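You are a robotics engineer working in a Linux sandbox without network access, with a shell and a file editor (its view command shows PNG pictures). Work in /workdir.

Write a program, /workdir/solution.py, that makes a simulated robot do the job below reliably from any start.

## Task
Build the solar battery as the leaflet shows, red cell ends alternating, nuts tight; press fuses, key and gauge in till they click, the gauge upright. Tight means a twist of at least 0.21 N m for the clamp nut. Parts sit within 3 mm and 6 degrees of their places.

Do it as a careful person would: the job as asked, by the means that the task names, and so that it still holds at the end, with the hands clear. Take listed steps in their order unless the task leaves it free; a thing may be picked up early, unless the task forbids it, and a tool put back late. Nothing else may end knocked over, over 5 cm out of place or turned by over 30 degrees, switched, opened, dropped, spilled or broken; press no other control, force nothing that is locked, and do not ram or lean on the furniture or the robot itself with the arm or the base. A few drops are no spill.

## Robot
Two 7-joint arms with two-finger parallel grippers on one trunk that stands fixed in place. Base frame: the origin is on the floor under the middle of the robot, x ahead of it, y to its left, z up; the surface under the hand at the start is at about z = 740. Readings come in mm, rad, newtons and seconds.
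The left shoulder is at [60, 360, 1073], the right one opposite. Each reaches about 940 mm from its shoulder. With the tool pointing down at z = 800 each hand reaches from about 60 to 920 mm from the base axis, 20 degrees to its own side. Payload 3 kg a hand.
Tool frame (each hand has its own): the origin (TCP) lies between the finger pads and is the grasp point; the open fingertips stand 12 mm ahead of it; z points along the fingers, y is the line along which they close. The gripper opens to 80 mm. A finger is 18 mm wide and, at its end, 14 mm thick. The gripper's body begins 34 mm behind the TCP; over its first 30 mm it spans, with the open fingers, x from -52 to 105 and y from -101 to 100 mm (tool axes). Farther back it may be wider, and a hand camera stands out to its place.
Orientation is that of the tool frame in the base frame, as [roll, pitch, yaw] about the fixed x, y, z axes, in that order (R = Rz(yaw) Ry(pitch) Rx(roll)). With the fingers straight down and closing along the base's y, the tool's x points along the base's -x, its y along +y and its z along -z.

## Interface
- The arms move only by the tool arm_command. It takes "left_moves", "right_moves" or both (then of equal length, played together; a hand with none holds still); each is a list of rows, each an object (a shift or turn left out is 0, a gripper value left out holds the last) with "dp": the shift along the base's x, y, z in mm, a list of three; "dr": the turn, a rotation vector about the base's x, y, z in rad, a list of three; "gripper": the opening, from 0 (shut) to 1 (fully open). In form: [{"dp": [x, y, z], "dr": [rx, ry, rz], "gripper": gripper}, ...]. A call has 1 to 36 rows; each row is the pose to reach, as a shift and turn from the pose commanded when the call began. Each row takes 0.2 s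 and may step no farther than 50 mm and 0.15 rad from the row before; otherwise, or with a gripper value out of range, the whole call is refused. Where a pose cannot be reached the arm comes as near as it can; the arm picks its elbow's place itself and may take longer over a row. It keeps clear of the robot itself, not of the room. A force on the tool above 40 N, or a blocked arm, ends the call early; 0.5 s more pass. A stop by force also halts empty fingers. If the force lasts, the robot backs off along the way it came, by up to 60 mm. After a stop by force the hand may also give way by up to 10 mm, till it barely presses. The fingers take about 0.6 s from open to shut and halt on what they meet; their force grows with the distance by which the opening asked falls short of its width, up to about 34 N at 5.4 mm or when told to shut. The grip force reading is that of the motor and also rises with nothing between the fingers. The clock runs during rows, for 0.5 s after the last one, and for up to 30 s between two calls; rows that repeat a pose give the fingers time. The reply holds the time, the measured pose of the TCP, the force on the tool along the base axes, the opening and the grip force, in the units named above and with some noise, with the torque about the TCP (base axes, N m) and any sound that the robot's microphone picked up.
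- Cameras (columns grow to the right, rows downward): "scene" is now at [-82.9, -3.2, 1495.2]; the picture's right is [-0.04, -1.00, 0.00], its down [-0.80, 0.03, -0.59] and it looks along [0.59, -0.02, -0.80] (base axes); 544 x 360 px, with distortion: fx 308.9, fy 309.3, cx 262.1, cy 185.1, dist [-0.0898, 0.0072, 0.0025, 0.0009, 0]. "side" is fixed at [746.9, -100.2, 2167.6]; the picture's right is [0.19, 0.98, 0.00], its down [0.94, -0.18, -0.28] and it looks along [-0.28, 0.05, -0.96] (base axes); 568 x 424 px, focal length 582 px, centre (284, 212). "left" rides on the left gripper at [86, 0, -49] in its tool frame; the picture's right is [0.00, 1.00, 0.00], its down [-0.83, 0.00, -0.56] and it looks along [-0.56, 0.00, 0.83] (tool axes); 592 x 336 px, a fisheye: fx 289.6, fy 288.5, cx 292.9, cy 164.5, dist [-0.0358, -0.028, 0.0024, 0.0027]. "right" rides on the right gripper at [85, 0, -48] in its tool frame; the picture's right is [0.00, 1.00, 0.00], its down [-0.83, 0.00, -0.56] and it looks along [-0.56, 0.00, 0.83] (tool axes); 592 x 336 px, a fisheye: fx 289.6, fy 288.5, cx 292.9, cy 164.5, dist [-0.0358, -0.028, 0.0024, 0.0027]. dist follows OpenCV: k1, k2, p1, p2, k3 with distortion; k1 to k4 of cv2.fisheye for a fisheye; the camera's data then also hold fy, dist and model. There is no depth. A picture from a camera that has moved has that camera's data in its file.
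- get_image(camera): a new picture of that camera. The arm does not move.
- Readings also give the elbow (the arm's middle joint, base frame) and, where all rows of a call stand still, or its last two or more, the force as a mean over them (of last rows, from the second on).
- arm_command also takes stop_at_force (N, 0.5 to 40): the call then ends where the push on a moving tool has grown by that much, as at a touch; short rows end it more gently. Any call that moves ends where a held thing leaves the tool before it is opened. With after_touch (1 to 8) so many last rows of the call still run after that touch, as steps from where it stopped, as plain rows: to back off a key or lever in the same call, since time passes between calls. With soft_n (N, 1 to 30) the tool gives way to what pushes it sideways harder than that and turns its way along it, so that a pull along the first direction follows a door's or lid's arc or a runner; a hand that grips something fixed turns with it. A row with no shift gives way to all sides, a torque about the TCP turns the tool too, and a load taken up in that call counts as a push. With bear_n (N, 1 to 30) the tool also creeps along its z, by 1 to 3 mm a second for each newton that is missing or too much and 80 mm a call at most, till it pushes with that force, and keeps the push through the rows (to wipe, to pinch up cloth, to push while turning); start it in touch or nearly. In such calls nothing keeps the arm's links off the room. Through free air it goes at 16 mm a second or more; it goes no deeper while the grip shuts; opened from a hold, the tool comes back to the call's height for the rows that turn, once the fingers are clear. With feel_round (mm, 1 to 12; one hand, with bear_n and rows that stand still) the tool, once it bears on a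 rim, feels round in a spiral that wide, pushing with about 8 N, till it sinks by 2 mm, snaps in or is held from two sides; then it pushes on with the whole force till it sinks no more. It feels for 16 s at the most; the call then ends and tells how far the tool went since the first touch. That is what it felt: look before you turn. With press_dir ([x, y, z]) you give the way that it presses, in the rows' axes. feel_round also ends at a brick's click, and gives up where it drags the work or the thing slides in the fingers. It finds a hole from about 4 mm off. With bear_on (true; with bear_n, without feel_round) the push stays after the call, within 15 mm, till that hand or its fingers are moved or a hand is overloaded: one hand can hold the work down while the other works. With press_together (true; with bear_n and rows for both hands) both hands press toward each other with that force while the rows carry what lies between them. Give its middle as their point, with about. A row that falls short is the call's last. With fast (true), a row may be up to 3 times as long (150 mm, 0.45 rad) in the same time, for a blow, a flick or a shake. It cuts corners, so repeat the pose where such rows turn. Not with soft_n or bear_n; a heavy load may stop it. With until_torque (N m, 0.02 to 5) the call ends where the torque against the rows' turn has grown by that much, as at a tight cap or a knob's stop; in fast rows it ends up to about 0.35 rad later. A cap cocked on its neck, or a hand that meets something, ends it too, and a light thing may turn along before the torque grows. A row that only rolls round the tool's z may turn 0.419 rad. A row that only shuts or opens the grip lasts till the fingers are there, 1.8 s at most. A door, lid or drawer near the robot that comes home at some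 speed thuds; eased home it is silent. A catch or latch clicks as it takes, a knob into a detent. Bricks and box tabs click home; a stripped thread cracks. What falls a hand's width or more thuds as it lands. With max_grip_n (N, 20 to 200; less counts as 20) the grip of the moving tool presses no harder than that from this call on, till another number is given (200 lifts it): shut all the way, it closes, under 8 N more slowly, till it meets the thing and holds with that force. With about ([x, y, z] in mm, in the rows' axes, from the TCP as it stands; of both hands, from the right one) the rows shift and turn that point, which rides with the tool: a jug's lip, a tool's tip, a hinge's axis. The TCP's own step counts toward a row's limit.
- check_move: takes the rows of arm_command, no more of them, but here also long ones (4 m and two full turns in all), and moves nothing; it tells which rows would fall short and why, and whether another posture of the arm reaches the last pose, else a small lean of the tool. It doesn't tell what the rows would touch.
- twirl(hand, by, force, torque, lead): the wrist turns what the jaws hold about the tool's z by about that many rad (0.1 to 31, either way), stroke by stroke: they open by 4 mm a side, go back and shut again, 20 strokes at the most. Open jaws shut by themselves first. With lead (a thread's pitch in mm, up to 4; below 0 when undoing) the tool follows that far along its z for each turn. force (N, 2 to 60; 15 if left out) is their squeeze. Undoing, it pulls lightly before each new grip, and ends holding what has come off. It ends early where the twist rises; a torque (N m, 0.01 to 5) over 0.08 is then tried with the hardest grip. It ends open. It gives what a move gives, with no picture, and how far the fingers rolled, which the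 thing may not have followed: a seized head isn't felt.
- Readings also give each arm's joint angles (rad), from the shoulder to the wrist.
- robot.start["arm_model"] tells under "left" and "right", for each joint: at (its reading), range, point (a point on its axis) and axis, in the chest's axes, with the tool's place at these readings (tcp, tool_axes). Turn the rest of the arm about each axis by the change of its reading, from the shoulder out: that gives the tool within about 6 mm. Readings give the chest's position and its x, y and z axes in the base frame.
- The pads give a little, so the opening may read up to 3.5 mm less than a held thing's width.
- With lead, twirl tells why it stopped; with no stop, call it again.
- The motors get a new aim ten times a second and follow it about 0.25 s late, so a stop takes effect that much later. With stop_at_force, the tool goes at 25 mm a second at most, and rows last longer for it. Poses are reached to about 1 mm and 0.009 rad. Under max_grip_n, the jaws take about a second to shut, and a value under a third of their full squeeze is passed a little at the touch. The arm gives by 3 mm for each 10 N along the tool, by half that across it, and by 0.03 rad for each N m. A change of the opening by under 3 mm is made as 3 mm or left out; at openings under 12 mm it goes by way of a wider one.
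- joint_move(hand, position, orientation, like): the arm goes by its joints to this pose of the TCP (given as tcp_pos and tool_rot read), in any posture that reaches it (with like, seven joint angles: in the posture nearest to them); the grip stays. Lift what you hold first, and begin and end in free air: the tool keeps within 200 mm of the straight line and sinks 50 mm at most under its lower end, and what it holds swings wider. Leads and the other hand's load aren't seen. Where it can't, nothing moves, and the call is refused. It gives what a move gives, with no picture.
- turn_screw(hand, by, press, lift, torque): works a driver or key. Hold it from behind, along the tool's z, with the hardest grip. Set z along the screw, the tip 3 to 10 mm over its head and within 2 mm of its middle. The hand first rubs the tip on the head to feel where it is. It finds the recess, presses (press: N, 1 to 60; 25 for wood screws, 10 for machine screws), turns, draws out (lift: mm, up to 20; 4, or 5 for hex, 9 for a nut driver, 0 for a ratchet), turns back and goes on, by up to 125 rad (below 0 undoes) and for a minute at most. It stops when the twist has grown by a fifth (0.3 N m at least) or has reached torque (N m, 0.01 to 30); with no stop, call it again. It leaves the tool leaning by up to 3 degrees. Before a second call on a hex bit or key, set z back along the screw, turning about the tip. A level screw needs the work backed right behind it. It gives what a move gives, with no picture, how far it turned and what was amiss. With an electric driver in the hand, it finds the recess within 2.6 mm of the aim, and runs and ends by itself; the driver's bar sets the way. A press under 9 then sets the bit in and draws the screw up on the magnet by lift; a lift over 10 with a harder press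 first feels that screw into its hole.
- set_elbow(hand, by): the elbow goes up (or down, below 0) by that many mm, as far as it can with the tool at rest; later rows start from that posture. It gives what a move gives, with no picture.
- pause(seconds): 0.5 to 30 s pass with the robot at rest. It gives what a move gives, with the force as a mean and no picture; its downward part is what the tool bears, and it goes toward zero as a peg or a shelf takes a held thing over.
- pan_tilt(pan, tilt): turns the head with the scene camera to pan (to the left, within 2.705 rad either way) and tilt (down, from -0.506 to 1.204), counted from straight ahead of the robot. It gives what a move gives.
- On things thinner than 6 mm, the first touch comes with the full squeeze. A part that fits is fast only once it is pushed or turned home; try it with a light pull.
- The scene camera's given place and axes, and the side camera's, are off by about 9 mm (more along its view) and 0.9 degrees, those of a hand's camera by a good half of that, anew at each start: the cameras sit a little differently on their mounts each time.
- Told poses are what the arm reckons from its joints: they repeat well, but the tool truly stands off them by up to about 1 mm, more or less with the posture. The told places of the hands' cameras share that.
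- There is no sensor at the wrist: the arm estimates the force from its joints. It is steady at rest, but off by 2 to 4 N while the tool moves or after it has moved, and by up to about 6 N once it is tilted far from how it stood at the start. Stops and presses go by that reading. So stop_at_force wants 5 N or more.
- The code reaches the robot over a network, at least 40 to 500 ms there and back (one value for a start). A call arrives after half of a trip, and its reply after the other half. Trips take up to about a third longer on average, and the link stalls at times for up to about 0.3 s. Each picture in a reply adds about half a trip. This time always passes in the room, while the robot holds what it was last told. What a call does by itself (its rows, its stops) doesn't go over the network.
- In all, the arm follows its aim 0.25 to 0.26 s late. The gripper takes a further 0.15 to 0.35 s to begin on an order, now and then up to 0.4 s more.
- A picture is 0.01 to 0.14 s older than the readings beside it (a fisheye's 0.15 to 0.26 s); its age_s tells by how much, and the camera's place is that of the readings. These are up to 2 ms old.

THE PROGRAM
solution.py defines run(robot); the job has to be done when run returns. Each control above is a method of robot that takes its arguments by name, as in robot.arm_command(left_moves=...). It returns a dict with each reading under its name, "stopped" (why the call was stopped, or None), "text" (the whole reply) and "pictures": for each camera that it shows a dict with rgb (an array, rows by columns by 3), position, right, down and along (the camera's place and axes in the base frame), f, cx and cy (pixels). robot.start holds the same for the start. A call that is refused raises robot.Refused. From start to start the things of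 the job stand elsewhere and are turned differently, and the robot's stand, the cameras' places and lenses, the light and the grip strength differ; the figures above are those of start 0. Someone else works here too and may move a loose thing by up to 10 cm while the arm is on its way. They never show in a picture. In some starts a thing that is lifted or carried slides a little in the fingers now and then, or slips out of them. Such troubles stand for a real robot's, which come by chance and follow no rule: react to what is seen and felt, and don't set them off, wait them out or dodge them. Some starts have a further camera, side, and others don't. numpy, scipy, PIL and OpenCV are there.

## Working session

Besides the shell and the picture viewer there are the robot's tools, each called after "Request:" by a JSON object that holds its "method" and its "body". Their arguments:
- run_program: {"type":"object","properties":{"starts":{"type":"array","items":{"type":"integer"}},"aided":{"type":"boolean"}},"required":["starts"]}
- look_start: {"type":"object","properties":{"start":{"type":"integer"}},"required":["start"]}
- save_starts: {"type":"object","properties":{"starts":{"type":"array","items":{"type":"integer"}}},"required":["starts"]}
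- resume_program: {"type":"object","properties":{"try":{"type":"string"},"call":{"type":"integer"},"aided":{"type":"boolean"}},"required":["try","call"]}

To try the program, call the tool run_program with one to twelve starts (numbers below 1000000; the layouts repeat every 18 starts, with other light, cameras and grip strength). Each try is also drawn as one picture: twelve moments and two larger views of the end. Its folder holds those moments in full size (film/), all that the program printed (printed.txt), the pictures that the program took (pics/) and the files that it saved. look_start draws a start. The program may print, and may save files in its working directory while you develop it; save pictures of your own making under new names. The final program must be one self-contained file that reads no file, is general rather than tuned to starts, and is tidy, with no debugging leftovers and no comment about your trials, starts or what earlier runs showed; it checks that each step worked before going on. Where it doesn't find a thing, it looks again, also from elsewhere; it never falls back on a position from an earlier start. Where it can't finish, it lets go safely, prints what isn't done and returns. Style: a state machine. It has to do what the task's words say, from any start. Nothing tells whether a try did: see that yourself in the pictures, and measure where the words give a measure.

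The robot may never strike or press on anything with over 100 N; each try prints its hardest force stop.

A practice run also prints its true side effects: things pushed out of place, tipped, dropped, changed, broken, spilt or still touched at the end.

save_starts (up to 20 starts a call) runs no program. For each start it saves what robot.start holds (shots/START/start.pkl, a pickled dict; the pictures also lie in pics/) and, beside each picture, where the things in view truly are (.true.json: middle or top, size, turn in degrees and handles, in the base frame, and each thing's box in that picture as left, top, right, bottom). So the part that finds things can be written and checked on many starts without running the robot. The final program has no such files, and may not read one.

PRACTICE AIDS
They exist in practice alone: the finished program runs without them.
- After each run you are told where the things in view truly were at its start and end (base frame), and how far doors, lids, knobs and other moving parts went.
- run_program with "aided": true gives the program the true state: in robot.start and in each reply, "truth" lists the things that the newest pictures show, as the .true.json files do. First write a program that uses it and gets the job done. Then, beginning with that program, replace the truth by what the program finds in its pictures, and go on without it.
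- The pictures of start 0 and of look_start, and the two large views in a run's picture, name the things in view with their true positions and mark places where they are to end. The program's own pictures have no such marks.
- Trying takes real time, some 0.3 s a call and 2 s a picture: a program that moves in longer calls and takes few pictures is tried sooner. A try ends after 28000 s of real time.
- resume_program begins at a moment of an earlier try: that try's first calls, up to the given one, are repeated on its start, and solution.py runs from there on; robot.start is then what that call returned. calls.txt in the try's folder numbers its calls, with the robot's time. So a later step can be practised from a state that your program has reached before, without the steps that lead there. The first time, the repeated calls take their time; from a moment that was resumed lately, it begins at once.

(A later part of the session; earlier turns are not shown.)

```bash
cd /workdir && cat src/e_arm.py src/f_room.py src/g_finder.py
```

```text
# ---------------------------------------------------------------- an arm

ROW_SHIFT, ROW_TURN, MOST_ROWS = 45.0, 0.135, 36
WRIST_RADIUS, GIVE = 62.0, 0.33


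class Trouble(Exception):
    """A step did not go as planned; the state machine looks again and tries anew."""


def yaw_and_tilt(T):
    """A tool's orientation as a turn about the vertical from DOWN, followed by a tilt."""
    tilt = swing(-Z, T[:3, 2])
    return heading(rot(-tilt) @ T[:3, :3] @ DOWN), tilt


def between(A, B, winding=0, shift=ROW_SHIFT, turn=ROW_TURN):
    """Evenly spaced tool poses after A up to B; winding adds full turns about the vertical."""
    (yaw_a, tilt_a), (yaw_b, tilt_b) = yaw_and_tilt(A), yaw_and_tilt(B)
    yaw, way = wrap(yaw_b - yaw_a) + 2 * PI * winding, B[:3, 3] - A[:3, 3]
    lean = max(length(tilt_a), length(tilt_b))
    swept = math.hypot(yaw, length(tilt_b - tilt_a)) * (1 + 0.25 * lean)
    n = max(1, math.ceil(length(way) / shift), math.ceil(swept / turn))
    return [pose(A[:3, 3] + way * t, rot(tilt_a + (tilt_b - tilt_a) * t) @ rot(Z * (yaw_a + yaw * t)) @ DOWN)
            for t in np.arange(1, n + 1) / n]


class Arm:
    def __init__(self, robot, name):
        self.robot, self.name, self.side = robot, name, 1 if name == "left" else -1
        model = robot.start["arm_model"][name]
        chest = pose(robot.start["chest position"], np.array(robot.start["chest axes"]).T)
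        self.zero, self.limits = np.array(model["at"]), np.array(model["range"])
        self.pivots, self.axes = apply(chest, model["point"]), unit(model["axis"]) @ chest[:3, :3].T
        self.home = chest @ pose(model["tcp"], np.array(model["tool_axes"]).T)
        self.lens = Lens()
        self.held = self.grip = self.in_hand = self.seen_in_hand = None
        self.clicks = 0
        self.read(robot.start)
        self.ready = self.joints, self.T

    def read(self, reply):
        own = {key[len(self.name) + 1:]: value for key, value in reply.items() if key.startswith(self.name + "_")}
        self.T = pose(own["tcp_pos"], Rotation.from_euler("xyz", own["tool_rot"]).as_matrix())
        self.joints, self.opening = np.array(own["joint angles"]), own["grip_width"]
        self.force, self.torque = np.array(own["contact_force"]), np.array(own["torque"])
        self.text = reply["text"]
        self.clicks += any(line.startswith("heard") and ("snap" in line or "click" in line) for line in self.text.split("\n"))
        if self.held:
            self.held.T = self.T @ self.in_hand

    def chain(self, joints):
        """The tool's pose at these joint angles, a point on each joint's axis, and the axes."""
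        R, at, pivots, axes = np.eye(3), np.zeros(3), [], []
        for pivot, axis, turn in zip(self.pivots, self.axes, joints - self.zero):
            pivots.append(R @ pivot + at)
            axes.append(R @ axis)
            R = R @ rot(axis * turn)
            at = pivots[-1] - R @ pivot
        return pose(at, R) @ self.home, np.array(pivots), np.array(axes)

    def wrist(self, joints):
        """The middles of balls that hold the wrist and the near half of the forearm."""
        T, pivots, axes = self.chain(joints)
        crank = np.linspace(pivots[5], apply(T, -Z * 215), 3)
        forearm = np.linspace(pivots[5], (pivots[5] + pivots[3]) / 2, 5)
        return np.vstack([crank, forearm + 45 * axes[5], forearm - 45 * axes[5]])

    def follow(self, joints, poses):
        """The joint angles after moving through the poses, or None if one is out of comfortable reach."""
        spare = np.array([0.15, 0.15, 0.15, 0.08, 0.15, 0.1, 0.25])
        low, high = np.minimum(self.limits[:, 0] + spare, joints), np.maximum(self.limits[:, 1] - spare, joints)
        low[3] = min(0.6, joints[3])
        for goal in poses:
            for _ in range(8):
                T, pivots, axes = self.chain(joints)
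                error = np.r_[(goal[:3, 3] - T[:3, 3]) / 300, cv2.Rodrigues(goal[:3, :3] @ T[:3, :3].T)[0][:, 0]]
                if length(error) < 0.01:
                    break
                jacobian = np.hstack([np.cross(axes, T[:3, 3] - pivots) / 300, axes]).T
                step = jacobian.T @ np.linalg.solve(jacobian @ jacobian.T + 0.002 * np.eye(6), error)
                joints = np.clip(joints + step, low, high)
            else:
                return None
        return joints

    def course(self, joints, A, B):
        """The winding by which the tool gets from A to B, and the joint angles there; None if there is no way."""
        turn = wrap(yaw_and_tilt(B)[0] - yaw_and_tilt(A)[0])
        for winding in (0, -int(np.sign(turn))):
            wrist = joints[6] + self.side * (turn + 2 * PI * winding)
            if self.limits[6, 0] - 1.5 < wrist < self.limits[6, 1] + 1.5:
                there = self.follow(joints, between(A, B, winding, 150, 0.5))
                if there is not None:
                    return winding, there
        return None

    def play(self, poses, opening=None, **options):
        """Moves through the poses. Returns why the robot stopped early, or None."""
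        while poses:
            turns = np.cumsum([length(rotvec(b @ inv(a))) for a, b in zip([self.T] + poses, poses)])
            n = min(MOST_ROWS, int(np.searchsorted(turns, 3.0)))
            rows = [{"dp": (T[:3, 3] - self.T[:3, 3]).tolist(), "dr": rotvec(T @ inv(self.T)).tolist()} for T in poses[:n]]
            if opening is not None:
                rows[0]["gripper"] = float(np.clip(opening / FULL_OPENING, 0, 1))
            reply = self.robot.arm_command(**{self.name + "_moves": rows}, **options)
            self.read(reply)
            if reply["stopped"] or "out of reach" in self.text:
                return reply["stopped"] or "out of reach"
            poses = poses[n:] and between(self.T, poses[n]) + poses[n + 1:]
        return None

    def travel(self, poses, opening=None):
        """Moves through free air and comes to rest."""
        stopped = self.play(poses + poses[-1:], opening)
        if stopped or length(self.T[:3, 3] - poses[-1][:3, 3]) > 12:
            raise Trouble(f"the {self.name} arm was stopped: {stopped or 'it fell short'}")

    def line(self, goal, opening=None, shift=ROW_SHIFT):
        self.travel(between(self.T, goal, shift=shift), opening)

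    def usual_posture(self):
        """The joint angles that the planner expects at the tool's pose, if the arm has drifted away from them."""
        course = self.course(*self.ready, self.T)
        return course[1] if course and np.abs(course[1] - self.joints).max() > 0.35 else None

    def take_posture(self, joints):
        orientation = Rotation.from_matrix(self.T[:3, :3]).as_euler("xyz")
        try:
            self.read(self.robot.joint_move(hand=self.name, position=self.T[:3, 3].tolist(),
                                            orientation=orientation.tolist(), like=joints.tolist()))
        except self.robot.Refused:
            pass

    def fingers(self, opening):
        """Opens or shuts the fingers and waits for them."""
        self.play([self.T] * 3, opening)

    def touch(self, goal, force, step):
        """Goes slowly to a goal, or till it touches something. Tells whether it did."""
        return bool(self.play(between(self.T, goal, shift=step) + [goal], stop_at_force=force))

    def press(self, force, rows=6, **options):
        """Pushes straight down with a force, and eases off again."""
        self.play([self.T] * rows, bear_n=force, press_dir=[0, 0, -1], **options)
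        self.play([shifted(self.T, Z * GIVE * max(0.0, self.force[2] - 2))] * 2)

    def twirl(self, by, torque):
        """Screws what stands between the fingers down, or up if by is below 0. Tells whether the torque was reached."""
        reply = self.robot.twirl(hand=self.name, by=by, force=20, torque=torque, lead=math.copysign(PITCH, by))
        self.read(reply)
        return "torque asked" in (reply["stopped"] or "")

    def has_lost(self):
        """Whether the fingers have closed over the place of what they held."""
        return self.opening < (4 if self.grip.rough else self.grip.width - 5)


# ---------------------------------------------------------------- room to move

FAR = 20.0


def gap_to(thing, points, margins=0.0):
    """How far the points stay from a thing beyond their margins, up to FAR."""
    local, shape = apply(inv(thing.T), points), thing.shape
    margins = np.broadcast_to(margins, len(points))
    near = np.all(np.abs(local - shape.middle) < shape.high - shape.middle + FAR + margins[:, None], 1)
    return (shape.distance(local[near]) - margins[near]).min(initial=FAR) if near.any() else FAR


def things_gap(a, b):
    if length(a.middle - b.middle) > a.shape.radius + b.shape.radius + FAR:
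        return FAR
    return min(gap_to(q, apply(p.T, p.shape.hull)) for p, q in ((a, b), (b, a)))


def clearance(T, opening, things):
    """The spare room of a hand amid the things and over the table; below 0 the pose is too tight."""
    points = hand_points(T, opening)
    low, high = points.min(0) - FAR, points.max(0) + FAR
    least = min(FAR, (points[:, 2] - TABLE_Z - HAND_MARGINS).min() + 6) if low[2] + FAR > TABLE_Z + 0.5 else -FAR
    for thing in things:
        middle, radius = thing.middle, thing.shape.radius
        if least > -8 and np.all((middle + radius > low) & (middle - radius < high)):
            under = points[:, 2] < middle[2] + radius + FAR
            least = min(least, gap_to(thing, points[under], HAND_MARGINS[under]))
    return least


def hands_clearance(A, opening_a, B, opening_b):
    """The spare room between two hands."""
    points, least = hand_points(A, opening_a), FAR
    for hull in HAND:
        local = apply(inv(hull.placed(B, opening_b)), points)
        near = length(local - hull.middle) < hull.radius + FAR
        least = (hull.distance(local[near]) - np.maximum(HAND_MARGINS[near], hull.margin)).min(initial=least)
    return least


def wrist_clearance(arm, joints, things):
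    """The spare room of an arm's wrist and forearm."""
    points = arm.wrist(joints)
    return min([points[:, 2].min() - TABLE_Z - WRIST_RADIUS] + [gap_to(thing, points, WRIST_RADIUS) for thing in things])


def top_of(thing):
    return apply(thing.T, thing.shape.hull)[:, 2].max()


def foot_of(thing):
    return apply(thing.T, thing.shape.hull)[:, 2].min()


def level_at(point, things):
    """The height of whatever is under a point."""
    level = TABLE_Z
    for thing in things:
        start, way = apply(inv(thing.T), [*point[:2], 2000]), -thing.T[2, :3]
        for solid in thing.shape.solids:
            enter, leave = solid.span(start, way)
            if leave > enter:
                level = max(level, 2000 - enter)
    return level


# ---------------------------------------------------------------- finding things

CHART_STEP = 5.0
CHART_X, CHART_Y = np.arange(150, 1000, CHART_STEP), np.arange(-750, 850, CHART_STEP)


class Chart:
    """What a set of views shows on the table beside the known things."""

    def __init__(self, views, things, on_table=None):
        self.views, self.things = views, list(things)
        self.open = [~view.covered(things) for view in views]
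        self.on_table = self.table_top() if on_table is None else on_table

    def table_top(self):
        """Which points of the chart are on the table and not behind the leaflet."""
        points = lattice(CHART_X, CHART_Y, [TABLE_Z])
        green = self.votes(points, [COLOURS.index("table")]).reshape(len(CHART_X), -1) > 0.6
        green = points[ndimage.binary_opening(green, iterations=2).ravel(), :2]
        outline = ConvexHull(green, qhull_options="QJ").equations if len(green) > 3 else np.array([[0, 0, 1.0]])
        on_table = (points[:, :2] @ outline[:, :2].T + outline[:, 2]).max(1) < -3
        for leaflet in (thing for thing in self.things if thing.shape is LEAFLET):
            local = apply(inv(leaflet.T), points)
            on_table &= (local[:, 2] > 0) | (np.abs(local[:, 1]) > LEAFLET.high[1] + 8)
        return on_table

    def add(self, things):
        self.things += things
        self.open = [was & ~view.covered(things) for was, view in zip(self.open, self.views)]

    def votes(self, points, paints):
        """How far the views agree that the points have one of these colours, the nearer views counting more."""
        total, weight = np.zeros(len(points)), np.full(len(points), 0.2)
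        for view, unexplained in zip(self.views, self.open):
            distance = length(points - view.eye)
            near = np.flatnonzero(distance < 520)
            pixels = view.project(points[near])
            index = view.index(pixels)
            share = view.inside(pixels) * unexplained[index] * np.minimum(300 / distance[near], 1.5) ** 2
            total[near] += share * np.max([view.colours[paint][index] for paint in paints], 0) / 255
            weight[near] += share
        return total / weight

    def spots(self, shape, rest, count):
        """The places at which the views show most of the shape's colours."""
        lying = apply(resting(shape, rest, np.zeros(3), TABLE_Z), shape.hull)
        extent = np.ptp(lying, axis=0)
        points = lattice(CHART_X, CHART_Y, [TABLE_Z + max(0.6 * extent[2], extent[2] - 40)])
        painted = np.bincount(shape.paint, shape.area, len(COLOURS)) * [colour != "metal" for colour in COLOURS]
        chart = self.votes(points, np.flatnonzero(painted > 0.05 * shape.area.sum())).reshape(len(CHART_X), -1)
        inner, outer = (ndimage.gaussian_filter(chart, size / CHART_STEP).ravel()
                        for size in (0.25 * extent[:2].min(), 0.8 * extent[:2].max()))
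        chart = (inner - outer) * self.on_table
        found, least = [], max(0.15, 0.35 * chart.max())
        while len(found) < count and chart.max() > least:
            found.append(points[chart.argmax()])
            chart[length(points - found[-1]) < 6 + 0.6 * extent[:2].max()] = 0
        return found

    def candidates(self, shape, rest, count):
        found = []
        for at in self.spots(shape, rest, count):
            near = best_views(self.views, at, self.things, 4)
            racked = shape is INSULATOR and rest[2, 2] > 0.99 and level_at(at, self.things) > TABLE_Z
            if near:
                found.append(examine(shape, rest, at, TABLE_Z + RACK_FLOOR * racked, near, self.things))
        return found

    def find(self, wanted, rests=1, least=0.5):
        """Finds as many as it can of the wanted shapes, in their first rests, and adds them to the known things."""
        pool = [thing for shape in dict.fromkeys(wanted) for rest in shape.rests[:rests]
                for thing in self.candidates(shape, rest, wanted.count(shape) + (2 if shape.radius > 50 else 4))]
        wanted, found = list(wanted), []
        for thing in sorted(pool, key=lambda thing: -thing.quality):
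            if thing.quality > least and thing.shape in wanted and not any(overlap(thing, t) for t in self.things + found):
                wanted.remove(thing.shape)
                found.append(thing)
        self.add(found)
        return found


def best_views(views, point, things, count):
    """The nearest views that show a point, from different sides."""
    showing = [view for view in views if view.sees(point[None], things)[0] and view.inside(view.project(point), 12)]
    chosen = []
    while showing and len(chosen) < count:
        chosen.append(min(showing, key=lambda view: length(view.eye - point) * (1 + sum(
            0.5 * ramp(angle(view.eye - point, other.eye - point), 0.5, 0) for other in chosen))))
        showing.remove(chosen[-1])
    return chosen


def judged(shape, T, views, things):
    """The thing at this pose, with how well the views bear it out, from 0 to 1."""
    good, covered = colour_match(shape, T, views, things)
    match, count = edge_match(shape, T, views, things)
    return Thing(shape, T, quality=math.sqrt(good[0] / (covered + 20) * match * count / (count + 6)))


def turns_of(shape, rest, step):
    """The turns about the vertical that give the shape, in this rest, a different look."""
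    upright = abs(rest[2, 2]) > 0.99
    if upright and not shape.folds:
        return [0.0]
    return np.arange(0, 2 * PI / (shape.folds if upright else 1) - 1e-6, step)


def examine(shape, rest, at, level, views, things):
    """The shape at the pose near a place that suits the views best, when it lies in this rest."""
    step, radius = float(np.clip(9 / shape.radius, 0.08, PI / 10)), float(np.clip(0.7 * shape.radius, 12, 70))
    rough = sorted(placements(shape, rest, at, level, views, things, radius, turns_of(shape, rest, step)),
                   key=lambda placement: -placement[0])
    rival = next((T for _, T in rough if length(rotvec(T @ inv(rough[0][1]))) > 1), None)
    found = []
    for T in [rough[0][1]] + [rival] * (rival is not None):
        reach = np.arange(-3, 3.1) * max(1.0, radius / 15)
        turns = np.arange(-3, 4) * step / 2 if len(rough) > 1 else [0.0]
        T = snapped(shape, T, views, things, lattice(reach, reach, [0]), turns)
        found.append(judged(shape, fit(shape, T, views, STANDING, things, (3, 2, 2, 1.5)), views, things))
    return max(found, key=lambda thing: thing.quality)


def overlap(a, b):
    deep = things_gap(a, b) < -3 or length(a.middle - b.middle) < 0.5 * np.min([t.shape.high - t.shape.low for t in (a, b)]) + 6
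    return deep and {a.shape, b.shape} != {INSULATOR, RACK}


def find_leaflet(views, case):
    """The leaflet, which leans back behind the case."""
    T = resting(LEAFLET, LEAFLET.rests[0], apply(case.T, [245, 0, 0]), TABLE_Z)
    views = sorted(views, key=lambda view: -view.sees(apply(T, LEAFLET.skin[::9])).sum())[:8]
    for step in (20, 8):
        shifts = lattice([0], np.arange(-6, 7) * step, [0])
        T = shifted(T, shifts[colour_match(LEAFLET, T, views, [case], shifts)[0].argmax()])
        T = snapped(LEAFLET, T, views, [case], lattice(*[np.arange(-7, 8) * 3] * 2, [0]), np.arange(-4, 5) * step / 500)
    return judged(LEAFLET, fit(LEAFLET, T, views, STANDING, [case]), views, [case])


def dial_ink(x, y):
    """How much red, green and blue the print takes from the gauge's dial: ticks, needle and lettering."""
    radius, bearing = np.hypot(x + 1.8, y), np.arctan2(y, x + 1.8)
    ticks = sum(ramp(radius * np.abs(bearing - tick), 1.8, 0) for tick in np.linspace(-PI / 3, PI / 3, 9))
    ticks, red = ticks * band(radius, 9.4, 11, 13, 14.6), bearing > 0.65
    black = (ramp(radius * np.abs(wrap(bearing - PI / 3)), 1.8, 0) * ramp(radius, 11, 9.4)
             + 0.5 * band(x, -10, -8.5, -6.5, -5) * ramp(np.abs(y), 8, 6.5))
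    return black[..., None] + ticks[..., None] * np.where(red[..., None], [-0.5, 1.5, 1.5], [1.3, 0.2, 1.1])


def dial_upward(T, views, things):
    """The gauge's pose turned so that x points up its dial: to the middle of the scale, away from the lettering."""
    turns = np.radians(np.arange(360))
    bearing, radius = np.meshgrid(turns, np.arange(2, 14, 0.5), indexing="ij")
    x, y = radius * np.cos(bearing), radius * np.sin(bearing)
    ink, score = dial_ink(x, y), np.zeros(len(turns))
    points = apply(T, np.stack([x, y, np.full(x.shape, GAUGE.high[2])], -1).reshape(-1, 3))
    for view in views:
        seen = view.sees(points, things).reshape(x.shape)
        if seen.mean() > 0.6:
            face = view.sample(view.project(points).reshape(*x.shape, 2))
            dark = 1 - face / np.percentile(face[seen], 80, axis=0)
            dark = (dark - dark[seen].mean(0)) * (seen * radius)[..., None] / length(view.eye - T[:3, 3]) ** 2
            score += [np.sum(np.roll(ink, k, 0) * dark) for k in range(len(turns))]
    return T @ pose(axes=rot(Z * turns[score.argmax()]))
```

```bash
cd /workdir && cat src/h_motion.py src/i_plan.py
```

```text
# ---------------------------------------------------------------- moving and looking

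CRUISE_Z = TABLE_Z + 180
ELBOW_ROOM, FARTHEST_ASIDE = 370.0, 760.0


def camera_pose(target, distance, yaw, lean):
    """The tool pose whose camera looks at the target, leaning that far from straight down."""
    axes = rot(Z * yaw) @ rot(Y * (CAMERA_PITCH - lean)) @ DOWN
    return pose(target - axes @ (distance * CAMERA_AXIS + CAMERA_PLACE), axes)


class Mover:
    """Both arms amid the known things."""

    def __init__(self, robot):
        self.robot = robot
        self.arms = [Arm(robot, "right"), Arm(robot, "left")]
        self.case, self.things = None, []

    def other(self, arm):
        return self.arms[arm is self.arms[0]]

    def around(self, *excepted):
        """The things that stand somewhere, but for these."""
        held = [arm.held for arm in self.arms]
        return [thing for thing in self.things if thing not in excepted and thing not in held]

    def room_for(self, arm, T, opening):
        """The spare room of the hand, with what it holds, at a pose."""
        things, other = self.around(), self.other(arm)
        least = clearance(T, opening, things)
        if arm.held:
            carried = Thing(arm.held.shape, T @ arm.in_hand)
            least = min([least] + [things_gap(carried, thing) for thing in things])
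        if length(T[:3, 3] - other.T[:3, 3]) < 550:
            least = min(least, hands_clearance(T, opening, other.T, other.opening))
        return least

    def cruising(self, arm, T, extra):
        """The pose raised, if need be, till the hand and what it holds pass over all but the leaflet."""
        low = hand_points(T, arm.opening)[:, 2].min()
        if arm.held:
            low = min(low, foot_of(Thing(arm.held.shape, T @ arm.in_hand)))
        return shifted(T, Z * max(0.0, CRUISE_Z + extra - low))

    def ways(self, arm, goal):
        """Lists of stops on the way to the goal, the safest first."""
        for extra in (0, 50, 120):
            over_here, over_there = self.cruising(arm, arm.T, extra), self.cruising(arm, goal, extra)
            yield [over_here, over_there, goal]
            yield [over_here, shifted(over_here, -X * (70 + extra)), shifted(over_there, -X * (70 + extra)), over_there, goal]
            level = pose([450, (arm.T[1, 3] + goal[1, 3]) / 2, max(1000, over_here[2, 3], over_there[2, 3])], DOWN)
            yield [over_here, level, over_there, goal]
        yield from ([over_there, goal], [over_here, goal], [level, over_there, goal], [over_here, level, goal], [level, goal])

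    def route(self, arm, goal, opening):
        """The poses up, across and down to the goal; None if no way is clear and in reach."""
        room_there = self.room_for(arm, goal, opening)
        needed = min(10, self.room_for(arm, arm.T, arm.opening) - 2, room_there - 2)
        for stops in self.ways(arm, goal) if room_there >= 0 and stretch(arm, goal) < 20 else ():
            poses, joints, at = [], arm.joints, arm.T
            for stop in stops:
                course = arm.course(joints, at, stop)
                if course is None:
                    break
                if not np.allclose(stop, at):
                    poses += between(at, stop, course[0])
                    if stop is not goal and length(stop[:3, 3] - at[:3, 3]) > 60:
                        poses.append(stop)
                joints, at = course[1], stop
            else:
                if wrist_clearance(arm, joints, self.around()) >= 0 and all(
                        self.room_for(arm, T, opening if T[2, 3] > arm.T[2, 3] else arm.opening) >= needed for T in poses):
                    return poses or [goal]
        return None

    def go(self, arm, goals, opening=None):
        """Goes to the first of the goals to which there is a way. Tells whether there was one."""
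        other = self.other(arm)
        reach = max(other.side * T[1, 3] for T in (arm.T, goals[0]))
        if not other.held and other.side * other.T[1, 3] < min(reach + ELBOW_ROOM, FARTHEST_ASIDE) - 5:
            self.park(other, max(reach, other.side * self.case.T[1, 3] + 120))
        self.straighten(arm)
        for goal in goals:
            poses = self.route(arm, goal, arm.opening if opening is None else opening)
            if poses:
                arm.travel(poses, opening)
                return True
        return False

    def straighten(self, arm):
        """The elbow creeps round as the arm works; this brings it back, with the empty hand well clear of all."""
        if not arm.held and arm.usual_posture() is not None:
            high = self.cruising(arm, arm.T, 50)
            if self.room_for(arm, high, arm.opening) >= FAR and arm.follow(arm.joints, [high]) is not None:
                arm.line(high)
                if (joints := arm.usual_posture()) is not None:
                    arm.take_posture(joints)

    def park(self, arm, reach):
        """Takes the arm aside, so that the other one can reach that far over to its side."""
        aside = arm.side * np.clip(reach + ELBOW_ROOM, 330, FARTHEST_ASIDE)
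        for x, z, yaw in itertools.product((420, 520), (1080, 1000), (0, -0.8 * arm.side)):
            poses = self.route(arm, pose([x, aside, z], rot(Z * yaw) @ DOWN), arm.opening)
            if poses:
                arm.travel(poses)
                return self.straighten(arm)
        raise Trouble(f"the {arm.name} arm finds no way aside")

    def look(self, arm):
        picture = self.robot.get_image(camera=arm.name)["pictures"][arm.name]
        return View(picture, arm.lens, [(a.T, a.opening) for a in self.arms])

    def look_at(self, arm, target, distance, yaws, leans):
        """A view of the target from the first pose that can be had, or None."""
        goals = [camera_pose(target, distance, yaw, lean) for yaw in yaws for lean in leans]
        return self.look(arm) if self.go(arm, goals) else None


# ---------------------------------------------------------------- the leaflet's steps, and how to hold each part

@dataclass(eq=False)
class Step:
    """A part's place in the case's frame. entry is the height over that place at which it meets its rim or post."""
    shape: Shape
    place: np.ndarray
    entry: float
    ending: str = "rest"
    part: Thing = None
    troubles: int = 0
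    setbacks: Counter = field(default_factory=Counter)

    def twins(self):
        """The turns about the upright that leave the step done."""
        count = 1 if self.shape is GAUGE else self.shape.folds or 12
        return [pose(axes=rot(Z * 2 * PI * k / count)) for k in range(count)]


def leaflet_steps():
    washer = FLOOR + WASHER_TOP
    return [
        *[Step(FUSES[colour], pose([SOCKET_X, y, DECK - 12]), 12, "click") for colour, y in FUSE_Y.items()],
        Step(KEY, pose([SOCKET_X, KEY_Y, DECK - 16]), 16, "click"),
        Step(GAUGE, pose([SOCKET_X, GAUGE_Y, DECK - 14]), 14, "click"),
        *[Step(INSULATOR, pose([0, y, FLOOR]), 40 - FLOOR) for y in SLOT_Y],
        *[Step(CELL, pose([0, y, FLOOR], rot(Z * PI * k)), 40 - FLOOR) for k, y in enumerate(POCKET_Y)],
        *[Step(LINK, pose([POST_X * (-1) ** k, y, washer]), 10) for k, y in enumerate(SLOT_Y)],
        Step(TERMINALS["red"], pose([-POST_X, POCKET_Y[0], washer]), 10),
        Step(TERMINALS["black"], pose([-POST_X, POCKET_Y[3], washer]), 10),
        Step(PRESSURE_PLATE, pose([0, 0, SHOULDER]), ROD_TOP - SHOULDER),
        *[Step(NUT, pose([0, y, SHOULDER + 12]), ROD_TOP - SHOULDER - 12, "screw") for y in ROD_Y]]


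@dataclass
class Hold:
    """An arm with its grip on a part. meeting is the part's pose when this hand takes it from the other one."""
    arm: Arm
    grip: Grip
    cost: float
    meeting: np.ndarray = None


@dataclass
class Plan:
    """The holds through which a part goes, one after the other, on its way to the target."""
    part: Thing
    holds: list
    target: np.ndarray

    @property
    def cost(self):
        return sum(hold.cost for hold in self.holds) + HANDOVER_COST * (len(self.holds) - 1)


LEAST_PLAY, HANDOVER_COST, SETBACK_COST, HANDOVER_Z, HOVER = 2.5, 12.0, 8.0, 1075.0, 110.0


class Planner:
    """Chooses the arms and grips for taking a part to a target. things are all that stands about, but for the part.

    setbacks counts how often each grip has failed.
    """

    def __init__(self, arms, things, setbacks):
        self.arms, self.things, self.setbacks, self.known = arms, things, setbacks, {}

    def crowding(self, T, width):
        """The cost of letting the hand down to a pose; infinite if it doesn't fit."""
        key = (*np.round(T[:3].ravel(), 2) + 0.0, width)
            room = FAR if T[2, 2] < -0.8 else -FAR
            for up in (0, 60):
                if room >= 0:
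                    room = min(room, clearance(shifted(T, Z * up), width + 2 * LEAST_PLAY, self.things))
            self.known[key] = max(0.0, 6 - room) ** 2 / 5 if room >= 0 else math.inf

    def reaches(self, arm, T):
        """Whether the arm gets down to a pose from over it."""
        key = (*np.round(T[:3].ravel(), 2) + 0.0, arm)
            rise = max(HOVER, CRUISE_Z + 30 - T[2, 3])
            course = arm.course(*arm.ready, shifted(T, Z * rise)) if stretch(arm, T) < 12 else None
            joints = arm.follow(course[1], [shifted(T, Z * rise / 2), T]) if course else None
            self.known[key] = joints is not None and wrist_clearance(arm, joints, self.things) >= 0

    def holds(self, T, grips):
        """The holds that have room at a part in this pose, the cheapest first."""
        options = [(self.crowding(T @ grip.T, grip.width), grip) for grip in grips]
        return sorted((Hold(arm, grip, cost + grip.cost / 2 + SETBACK_COST * self.setbacks[grip] + stretch(arm, T @ grip.T))
                       for cost, grip in options if cost < math.inf for arm in self.arms), key=lambda hold: hold.cost)

    def lifts(self, part, most):
        """The holds in reach that lift the part: first its own grips, then rough ones."""
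        for rough in (False, True):
            holds = self.holds(part.T, pinches(part) if rough else part.shape.grips)
            yield list(itertools.islice((hold for hold in holds if self.reaches(hold.arm, part.T @ hold.grip.T)), most))

    def ease(self, part):
        """2 if one of its own grips lifts the part, 1 if only a rough one does, else 0."""
        return next((2 - k for k, lifts in enumerate(self.lifts(part, 1)) if lifts), 0)

    def plan(self, part, targets):
        """The cheapest plan that is in reach, or None."""
        lifts, plans = self.holds(part.T, part.shape.grips), []
        for target in targets:
            for first, last in itertools.product(lifts, self.holds(target, part.shape.grips)):
                if first.arm is last.arm and first.grip is last.grip:
                    plans.append(Plan(part, [replace(first, cost=first.cost + last.cost)], target))
                elif first.arm is not last.arm and crosswise(first.grip, last.grip):
                    plans.append(Plan(part, [first, last], target))
        return next(filter(self.works, sorted(plans, key=lambda plan: plan.cost)), None)

    def works(self, plan):
        """Tells whether the arms can follow the plan, and fills in where they meet."""
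        first, last = plan.holds[0], plan.holds[-1]
        if not (self.reaches(first.arm, plan.part.T @ first.grip.T) and self.reaches(last.arm, plan.target @ last.grip.T)):
            return False
        for giver, taker in zip(plan.holds, plan.holds[1:]):
            key = (giver.arm, giver.grip, taker.grip)
                self.known[key] = self.meeting(giver, taker) if can_pass(giver.grip, taker.grip) else None
            taker.meeting = self.known[key]
            if taker.meeting is None:
                return False
        return True

    def meeting(self, giver, taker):
        """A pose of the part in which the giver holds it from the side and the taker comes from above, or None."""
        hanging = pose(axes=taker.grip.hanging)
        side = hanging @ giver.grip.T
        for x, bearing in itertools.product((430, 500, 370), (1.2, 0.8, 1.57, 0.4)):
            turn = -giver.arm.side * bearing - math.atan2(side[1, 2], side[0, 2])
            T = pose([x, 0, HANDOVER_Z - side[2, 3]], rot(Z * turn)) @ hanging
            if giver.arm.course(*giver.arm.ready, T @ giver.grip.T) and self.reaches(taker.arm, T @ taker.grip.T):
                return T
        return None

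    def aside(self, part, on_table, wanted=lambda T: True):
        """A plan that takes the part to an open place on the table that is wanted there, or None."""
        for lifts in self.lifts(part, 16):
            for T in open_places(part, self.things, on_table) if lifts else ():
                holds = [replace(hold, cost=hold.cost + stretch(hold.arm, T @ hold.grip.T) + crowding) for hold in lifts
                         if (crowding := self.crowding(T @ hold.grip.T, hold.grip.width)) < math.inf]
                plans = [Plan(part, [hold], T) for hold in sorted(holds, key=lambda hold: hold.cost)]
                if (plan := next(filter(self.works, plans), None)) and wanted(T):
                    return plan
        return None

    def unload(self, arm, on_table):
        """A plan that sets what the arm holds down on an open place."""
        hanging = Thing(arm.held.shape, pose(arm.held.T[:3, 3], arm.grip.hanging))
        for T in open_places(hanging, self.things, on_table):
            if self.crowding(T @ inv(arm.in_hand), arm.grip.width) < math.inf and self.reaches(arm, T @ inv(arm.in_hand)):
                return Plan(arm.held, [Hold(arm, arm.grip, 0)], T)
        raise Trouble(f"there is no room to put the {arm.held.shape.name} down")


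def crosswise(first, second):
    return abs(first.approach @ second.approach) < 0.1


@cache
def can_pass(first, second):
    """Whether a second hand can come down on a part that a first one holds, and the first one draw back."""
    ways = itertools.chain(
        ((first.T, first.width, shifted(second.T, -second.approach * up), second.width + 8) for up in (0, 15, 35)),
        ((first.T @ pose(-Z * back), first.width + 8, second.T, second.width) for back in (0, 15, 35)))
    return all(hands_clearance(*way) >= 0 for way in ways)


def pinches(part):
    """Rough grips from above across a small part's outline, whichever way it lies."""
    if part.shape.radius > 50:
        return []
    points = apply(part.T, part.shape.hull)
    level = max(points[:, 2].min() + 1.5, points[:, 2].max() - 19)
    points, found = points[points[:, 2] > level - 1] - part.middle, []
    for turn, offset in itertools.product(np.arange(12) * PI / 12, (0, -4, 4)):
        across, closing, _ = rot(Z * turn).T
        spanned = points[np.abs(points @ across - offset) < 10] @ closing
        if len(spanned) and (width := np.ptp(spanned)) < FULL_OPENING - 12:
            tips = [*(part.middle + across * offset + closing * (spanned.min() + width / 2))[:2], level]
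            found += [replace(grip, T=inv(part.T) @ grip.T, hanging=grip.hanging @ part.T[:3, :3], rough=True)
                      for grip in grips(tips, closing, -Z, width, LEANS, width / 2 + abs(offset))]
    return found


def stretch(arm, T):
    """The cost of a tool pose for an arm: far out, close in, over on the other side, or with the wrist wound far round."""
    out = T[:2, 3] - 200 * T[:2, 2] - arm.pivots[0, :2]
    wound = abs(wrap(yaw_and_tilt(T)[0] - math.atan2(out[1], out[0]) + 0.75 * arm.side))
    beyond = [(340 - length(out)) / 35, (-arm.side * T[1, 3] - 150) / 80, wound - 1.6]
    return ((length(out) - 520) / 170) ** 2 + np.sum(np.maximum(beyond, 0) ** 2)


def open_places(part, things, on_table, count=120):
    """Poses on the table for the part, lying as it does now: the roomiest and nearest first."""
    grid = lattice(CHART_X, CHART_Y, [TABLE_Z])
    room = ndimage.distance_transform_edt(on_table.reshape(len(CHART_X), -1)).ravel() * CHART_STEP - 10
    for thing in things:
        outline = cKDTree(apply(thing.T, thinned(thing.shape.hull, 1500))[:, :2])
        keep_off = 60 if thing.shape is CASE else 30 * (top_of(thing) > TABLE_Z + 45)
        room = np.minimum(room, outline.query(grid[:, :2], distance_upper_bound=160)[0] - keep_off)
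    room = room.reshape(len(CHART_X), -1)
    spots, places = lattice(np.arange(260, 760, 20), np.arange(-600, 700, 20)), []
    effort = length(spots - part.middle[:2]) / 30 + length(spots - [450, 0]) / 25
    for turn in np.arange(-3, 5) * PI / 4 - wrap(4 * heading(part.T)) / 4 * (part.T[2, 2] > 0.9):
        T = resting(part.shape, rot(Z * turn) @ part.T[:3, :3], np.zeros(3), TABLE_Z)
        cells = (spots[:, None] + apply(T, thinned(part.shape.hull, 80))[:, :2] - grid[0, :2]) / CHART_STEP
        least = ndimage.map_coordinates(room, np.moveaxis(cells, -1, 0), order=1).min(1)
        merit = np.where(least > 8, np.minimum(least, 45) - effort - abs(turn), -np.inf)
        while merit.max() > -np.inf:
            places.append((merit.max(), shifted(T, [*spots[merit.argmax()], 0])))
            merit[length(spots - spots[merit.argmax()]) < 70] = -np.inf
    return [T for _, T in sorted(places, key=lambda place: -place[0])[:count]]


def next_plan(arms, things, steps, case, on_table):
    """The plan for the first of the steps, or else one that moves a part aside to make it possible; None if neither."""
    step, loose = steps[0], [thing for thing in things if thing.shape.grips and not thing.fitted]
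    targets = [case.T @ step.place @ twin for twin in step.twins()]

    def planner(*without, more=()):
        return Planner(arms, [thing for thing in things if thing not in without] + list(more), step.setbacks)

    def freeing(part, blockers, wanted=lambda T: True):
        """Moves the part aside, or else the nearest of the things that may be in its way."""
        plan = planner(part).aside(part, on_table, wanted)
        near = sorted((thing for thing in blockers if thing is not part),
                      key=lambda thing: things_gap(thing, part) + length(thing.middle - part.middle))
        if not plan and not planner(part).ease(part):
            for k, blocker in enumerate(near[:4]):
                if planner(part, *near[:k + 1]).ease(part):
                    return freeing(blocker, near)
        return plan

    ghost = Thing(step.shape, targets[0])
    for later in loose:
        if later.shape is not step.shape and length(later.middle - ghost.middle) < later.shape.radius + 170:
            ease = planner(*loose, more=[ghost]).ease(later)
            if ease < 2 and ease < planner(*loose).ease(later) and (plan := freeing(later, loose)):
                return plan

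    parts = [thing for thing in loose if thing.shape is step.shape]
    plans = [plan for part in parts if (plan := planner(part).plan(part, targets))]
    if plans:
        return min(plans, key=lambda plan: plan.cost)
    for part in parts:
        own = planner(part)
        if plan := freeing(part, loose, lambda T: own.plan(Thing(part.shape, T), targets)):
            return plan
    for blocker in sorted(loose, key=lambda thing: length(thing.middle - ghost.middle)):
        if top_of(blocker) > TABLE_Z + 40 and length(blocker.middle - ghost.middle) < 170 and (plan := freeing(blocker, loose)):
            return plan
    return None
```

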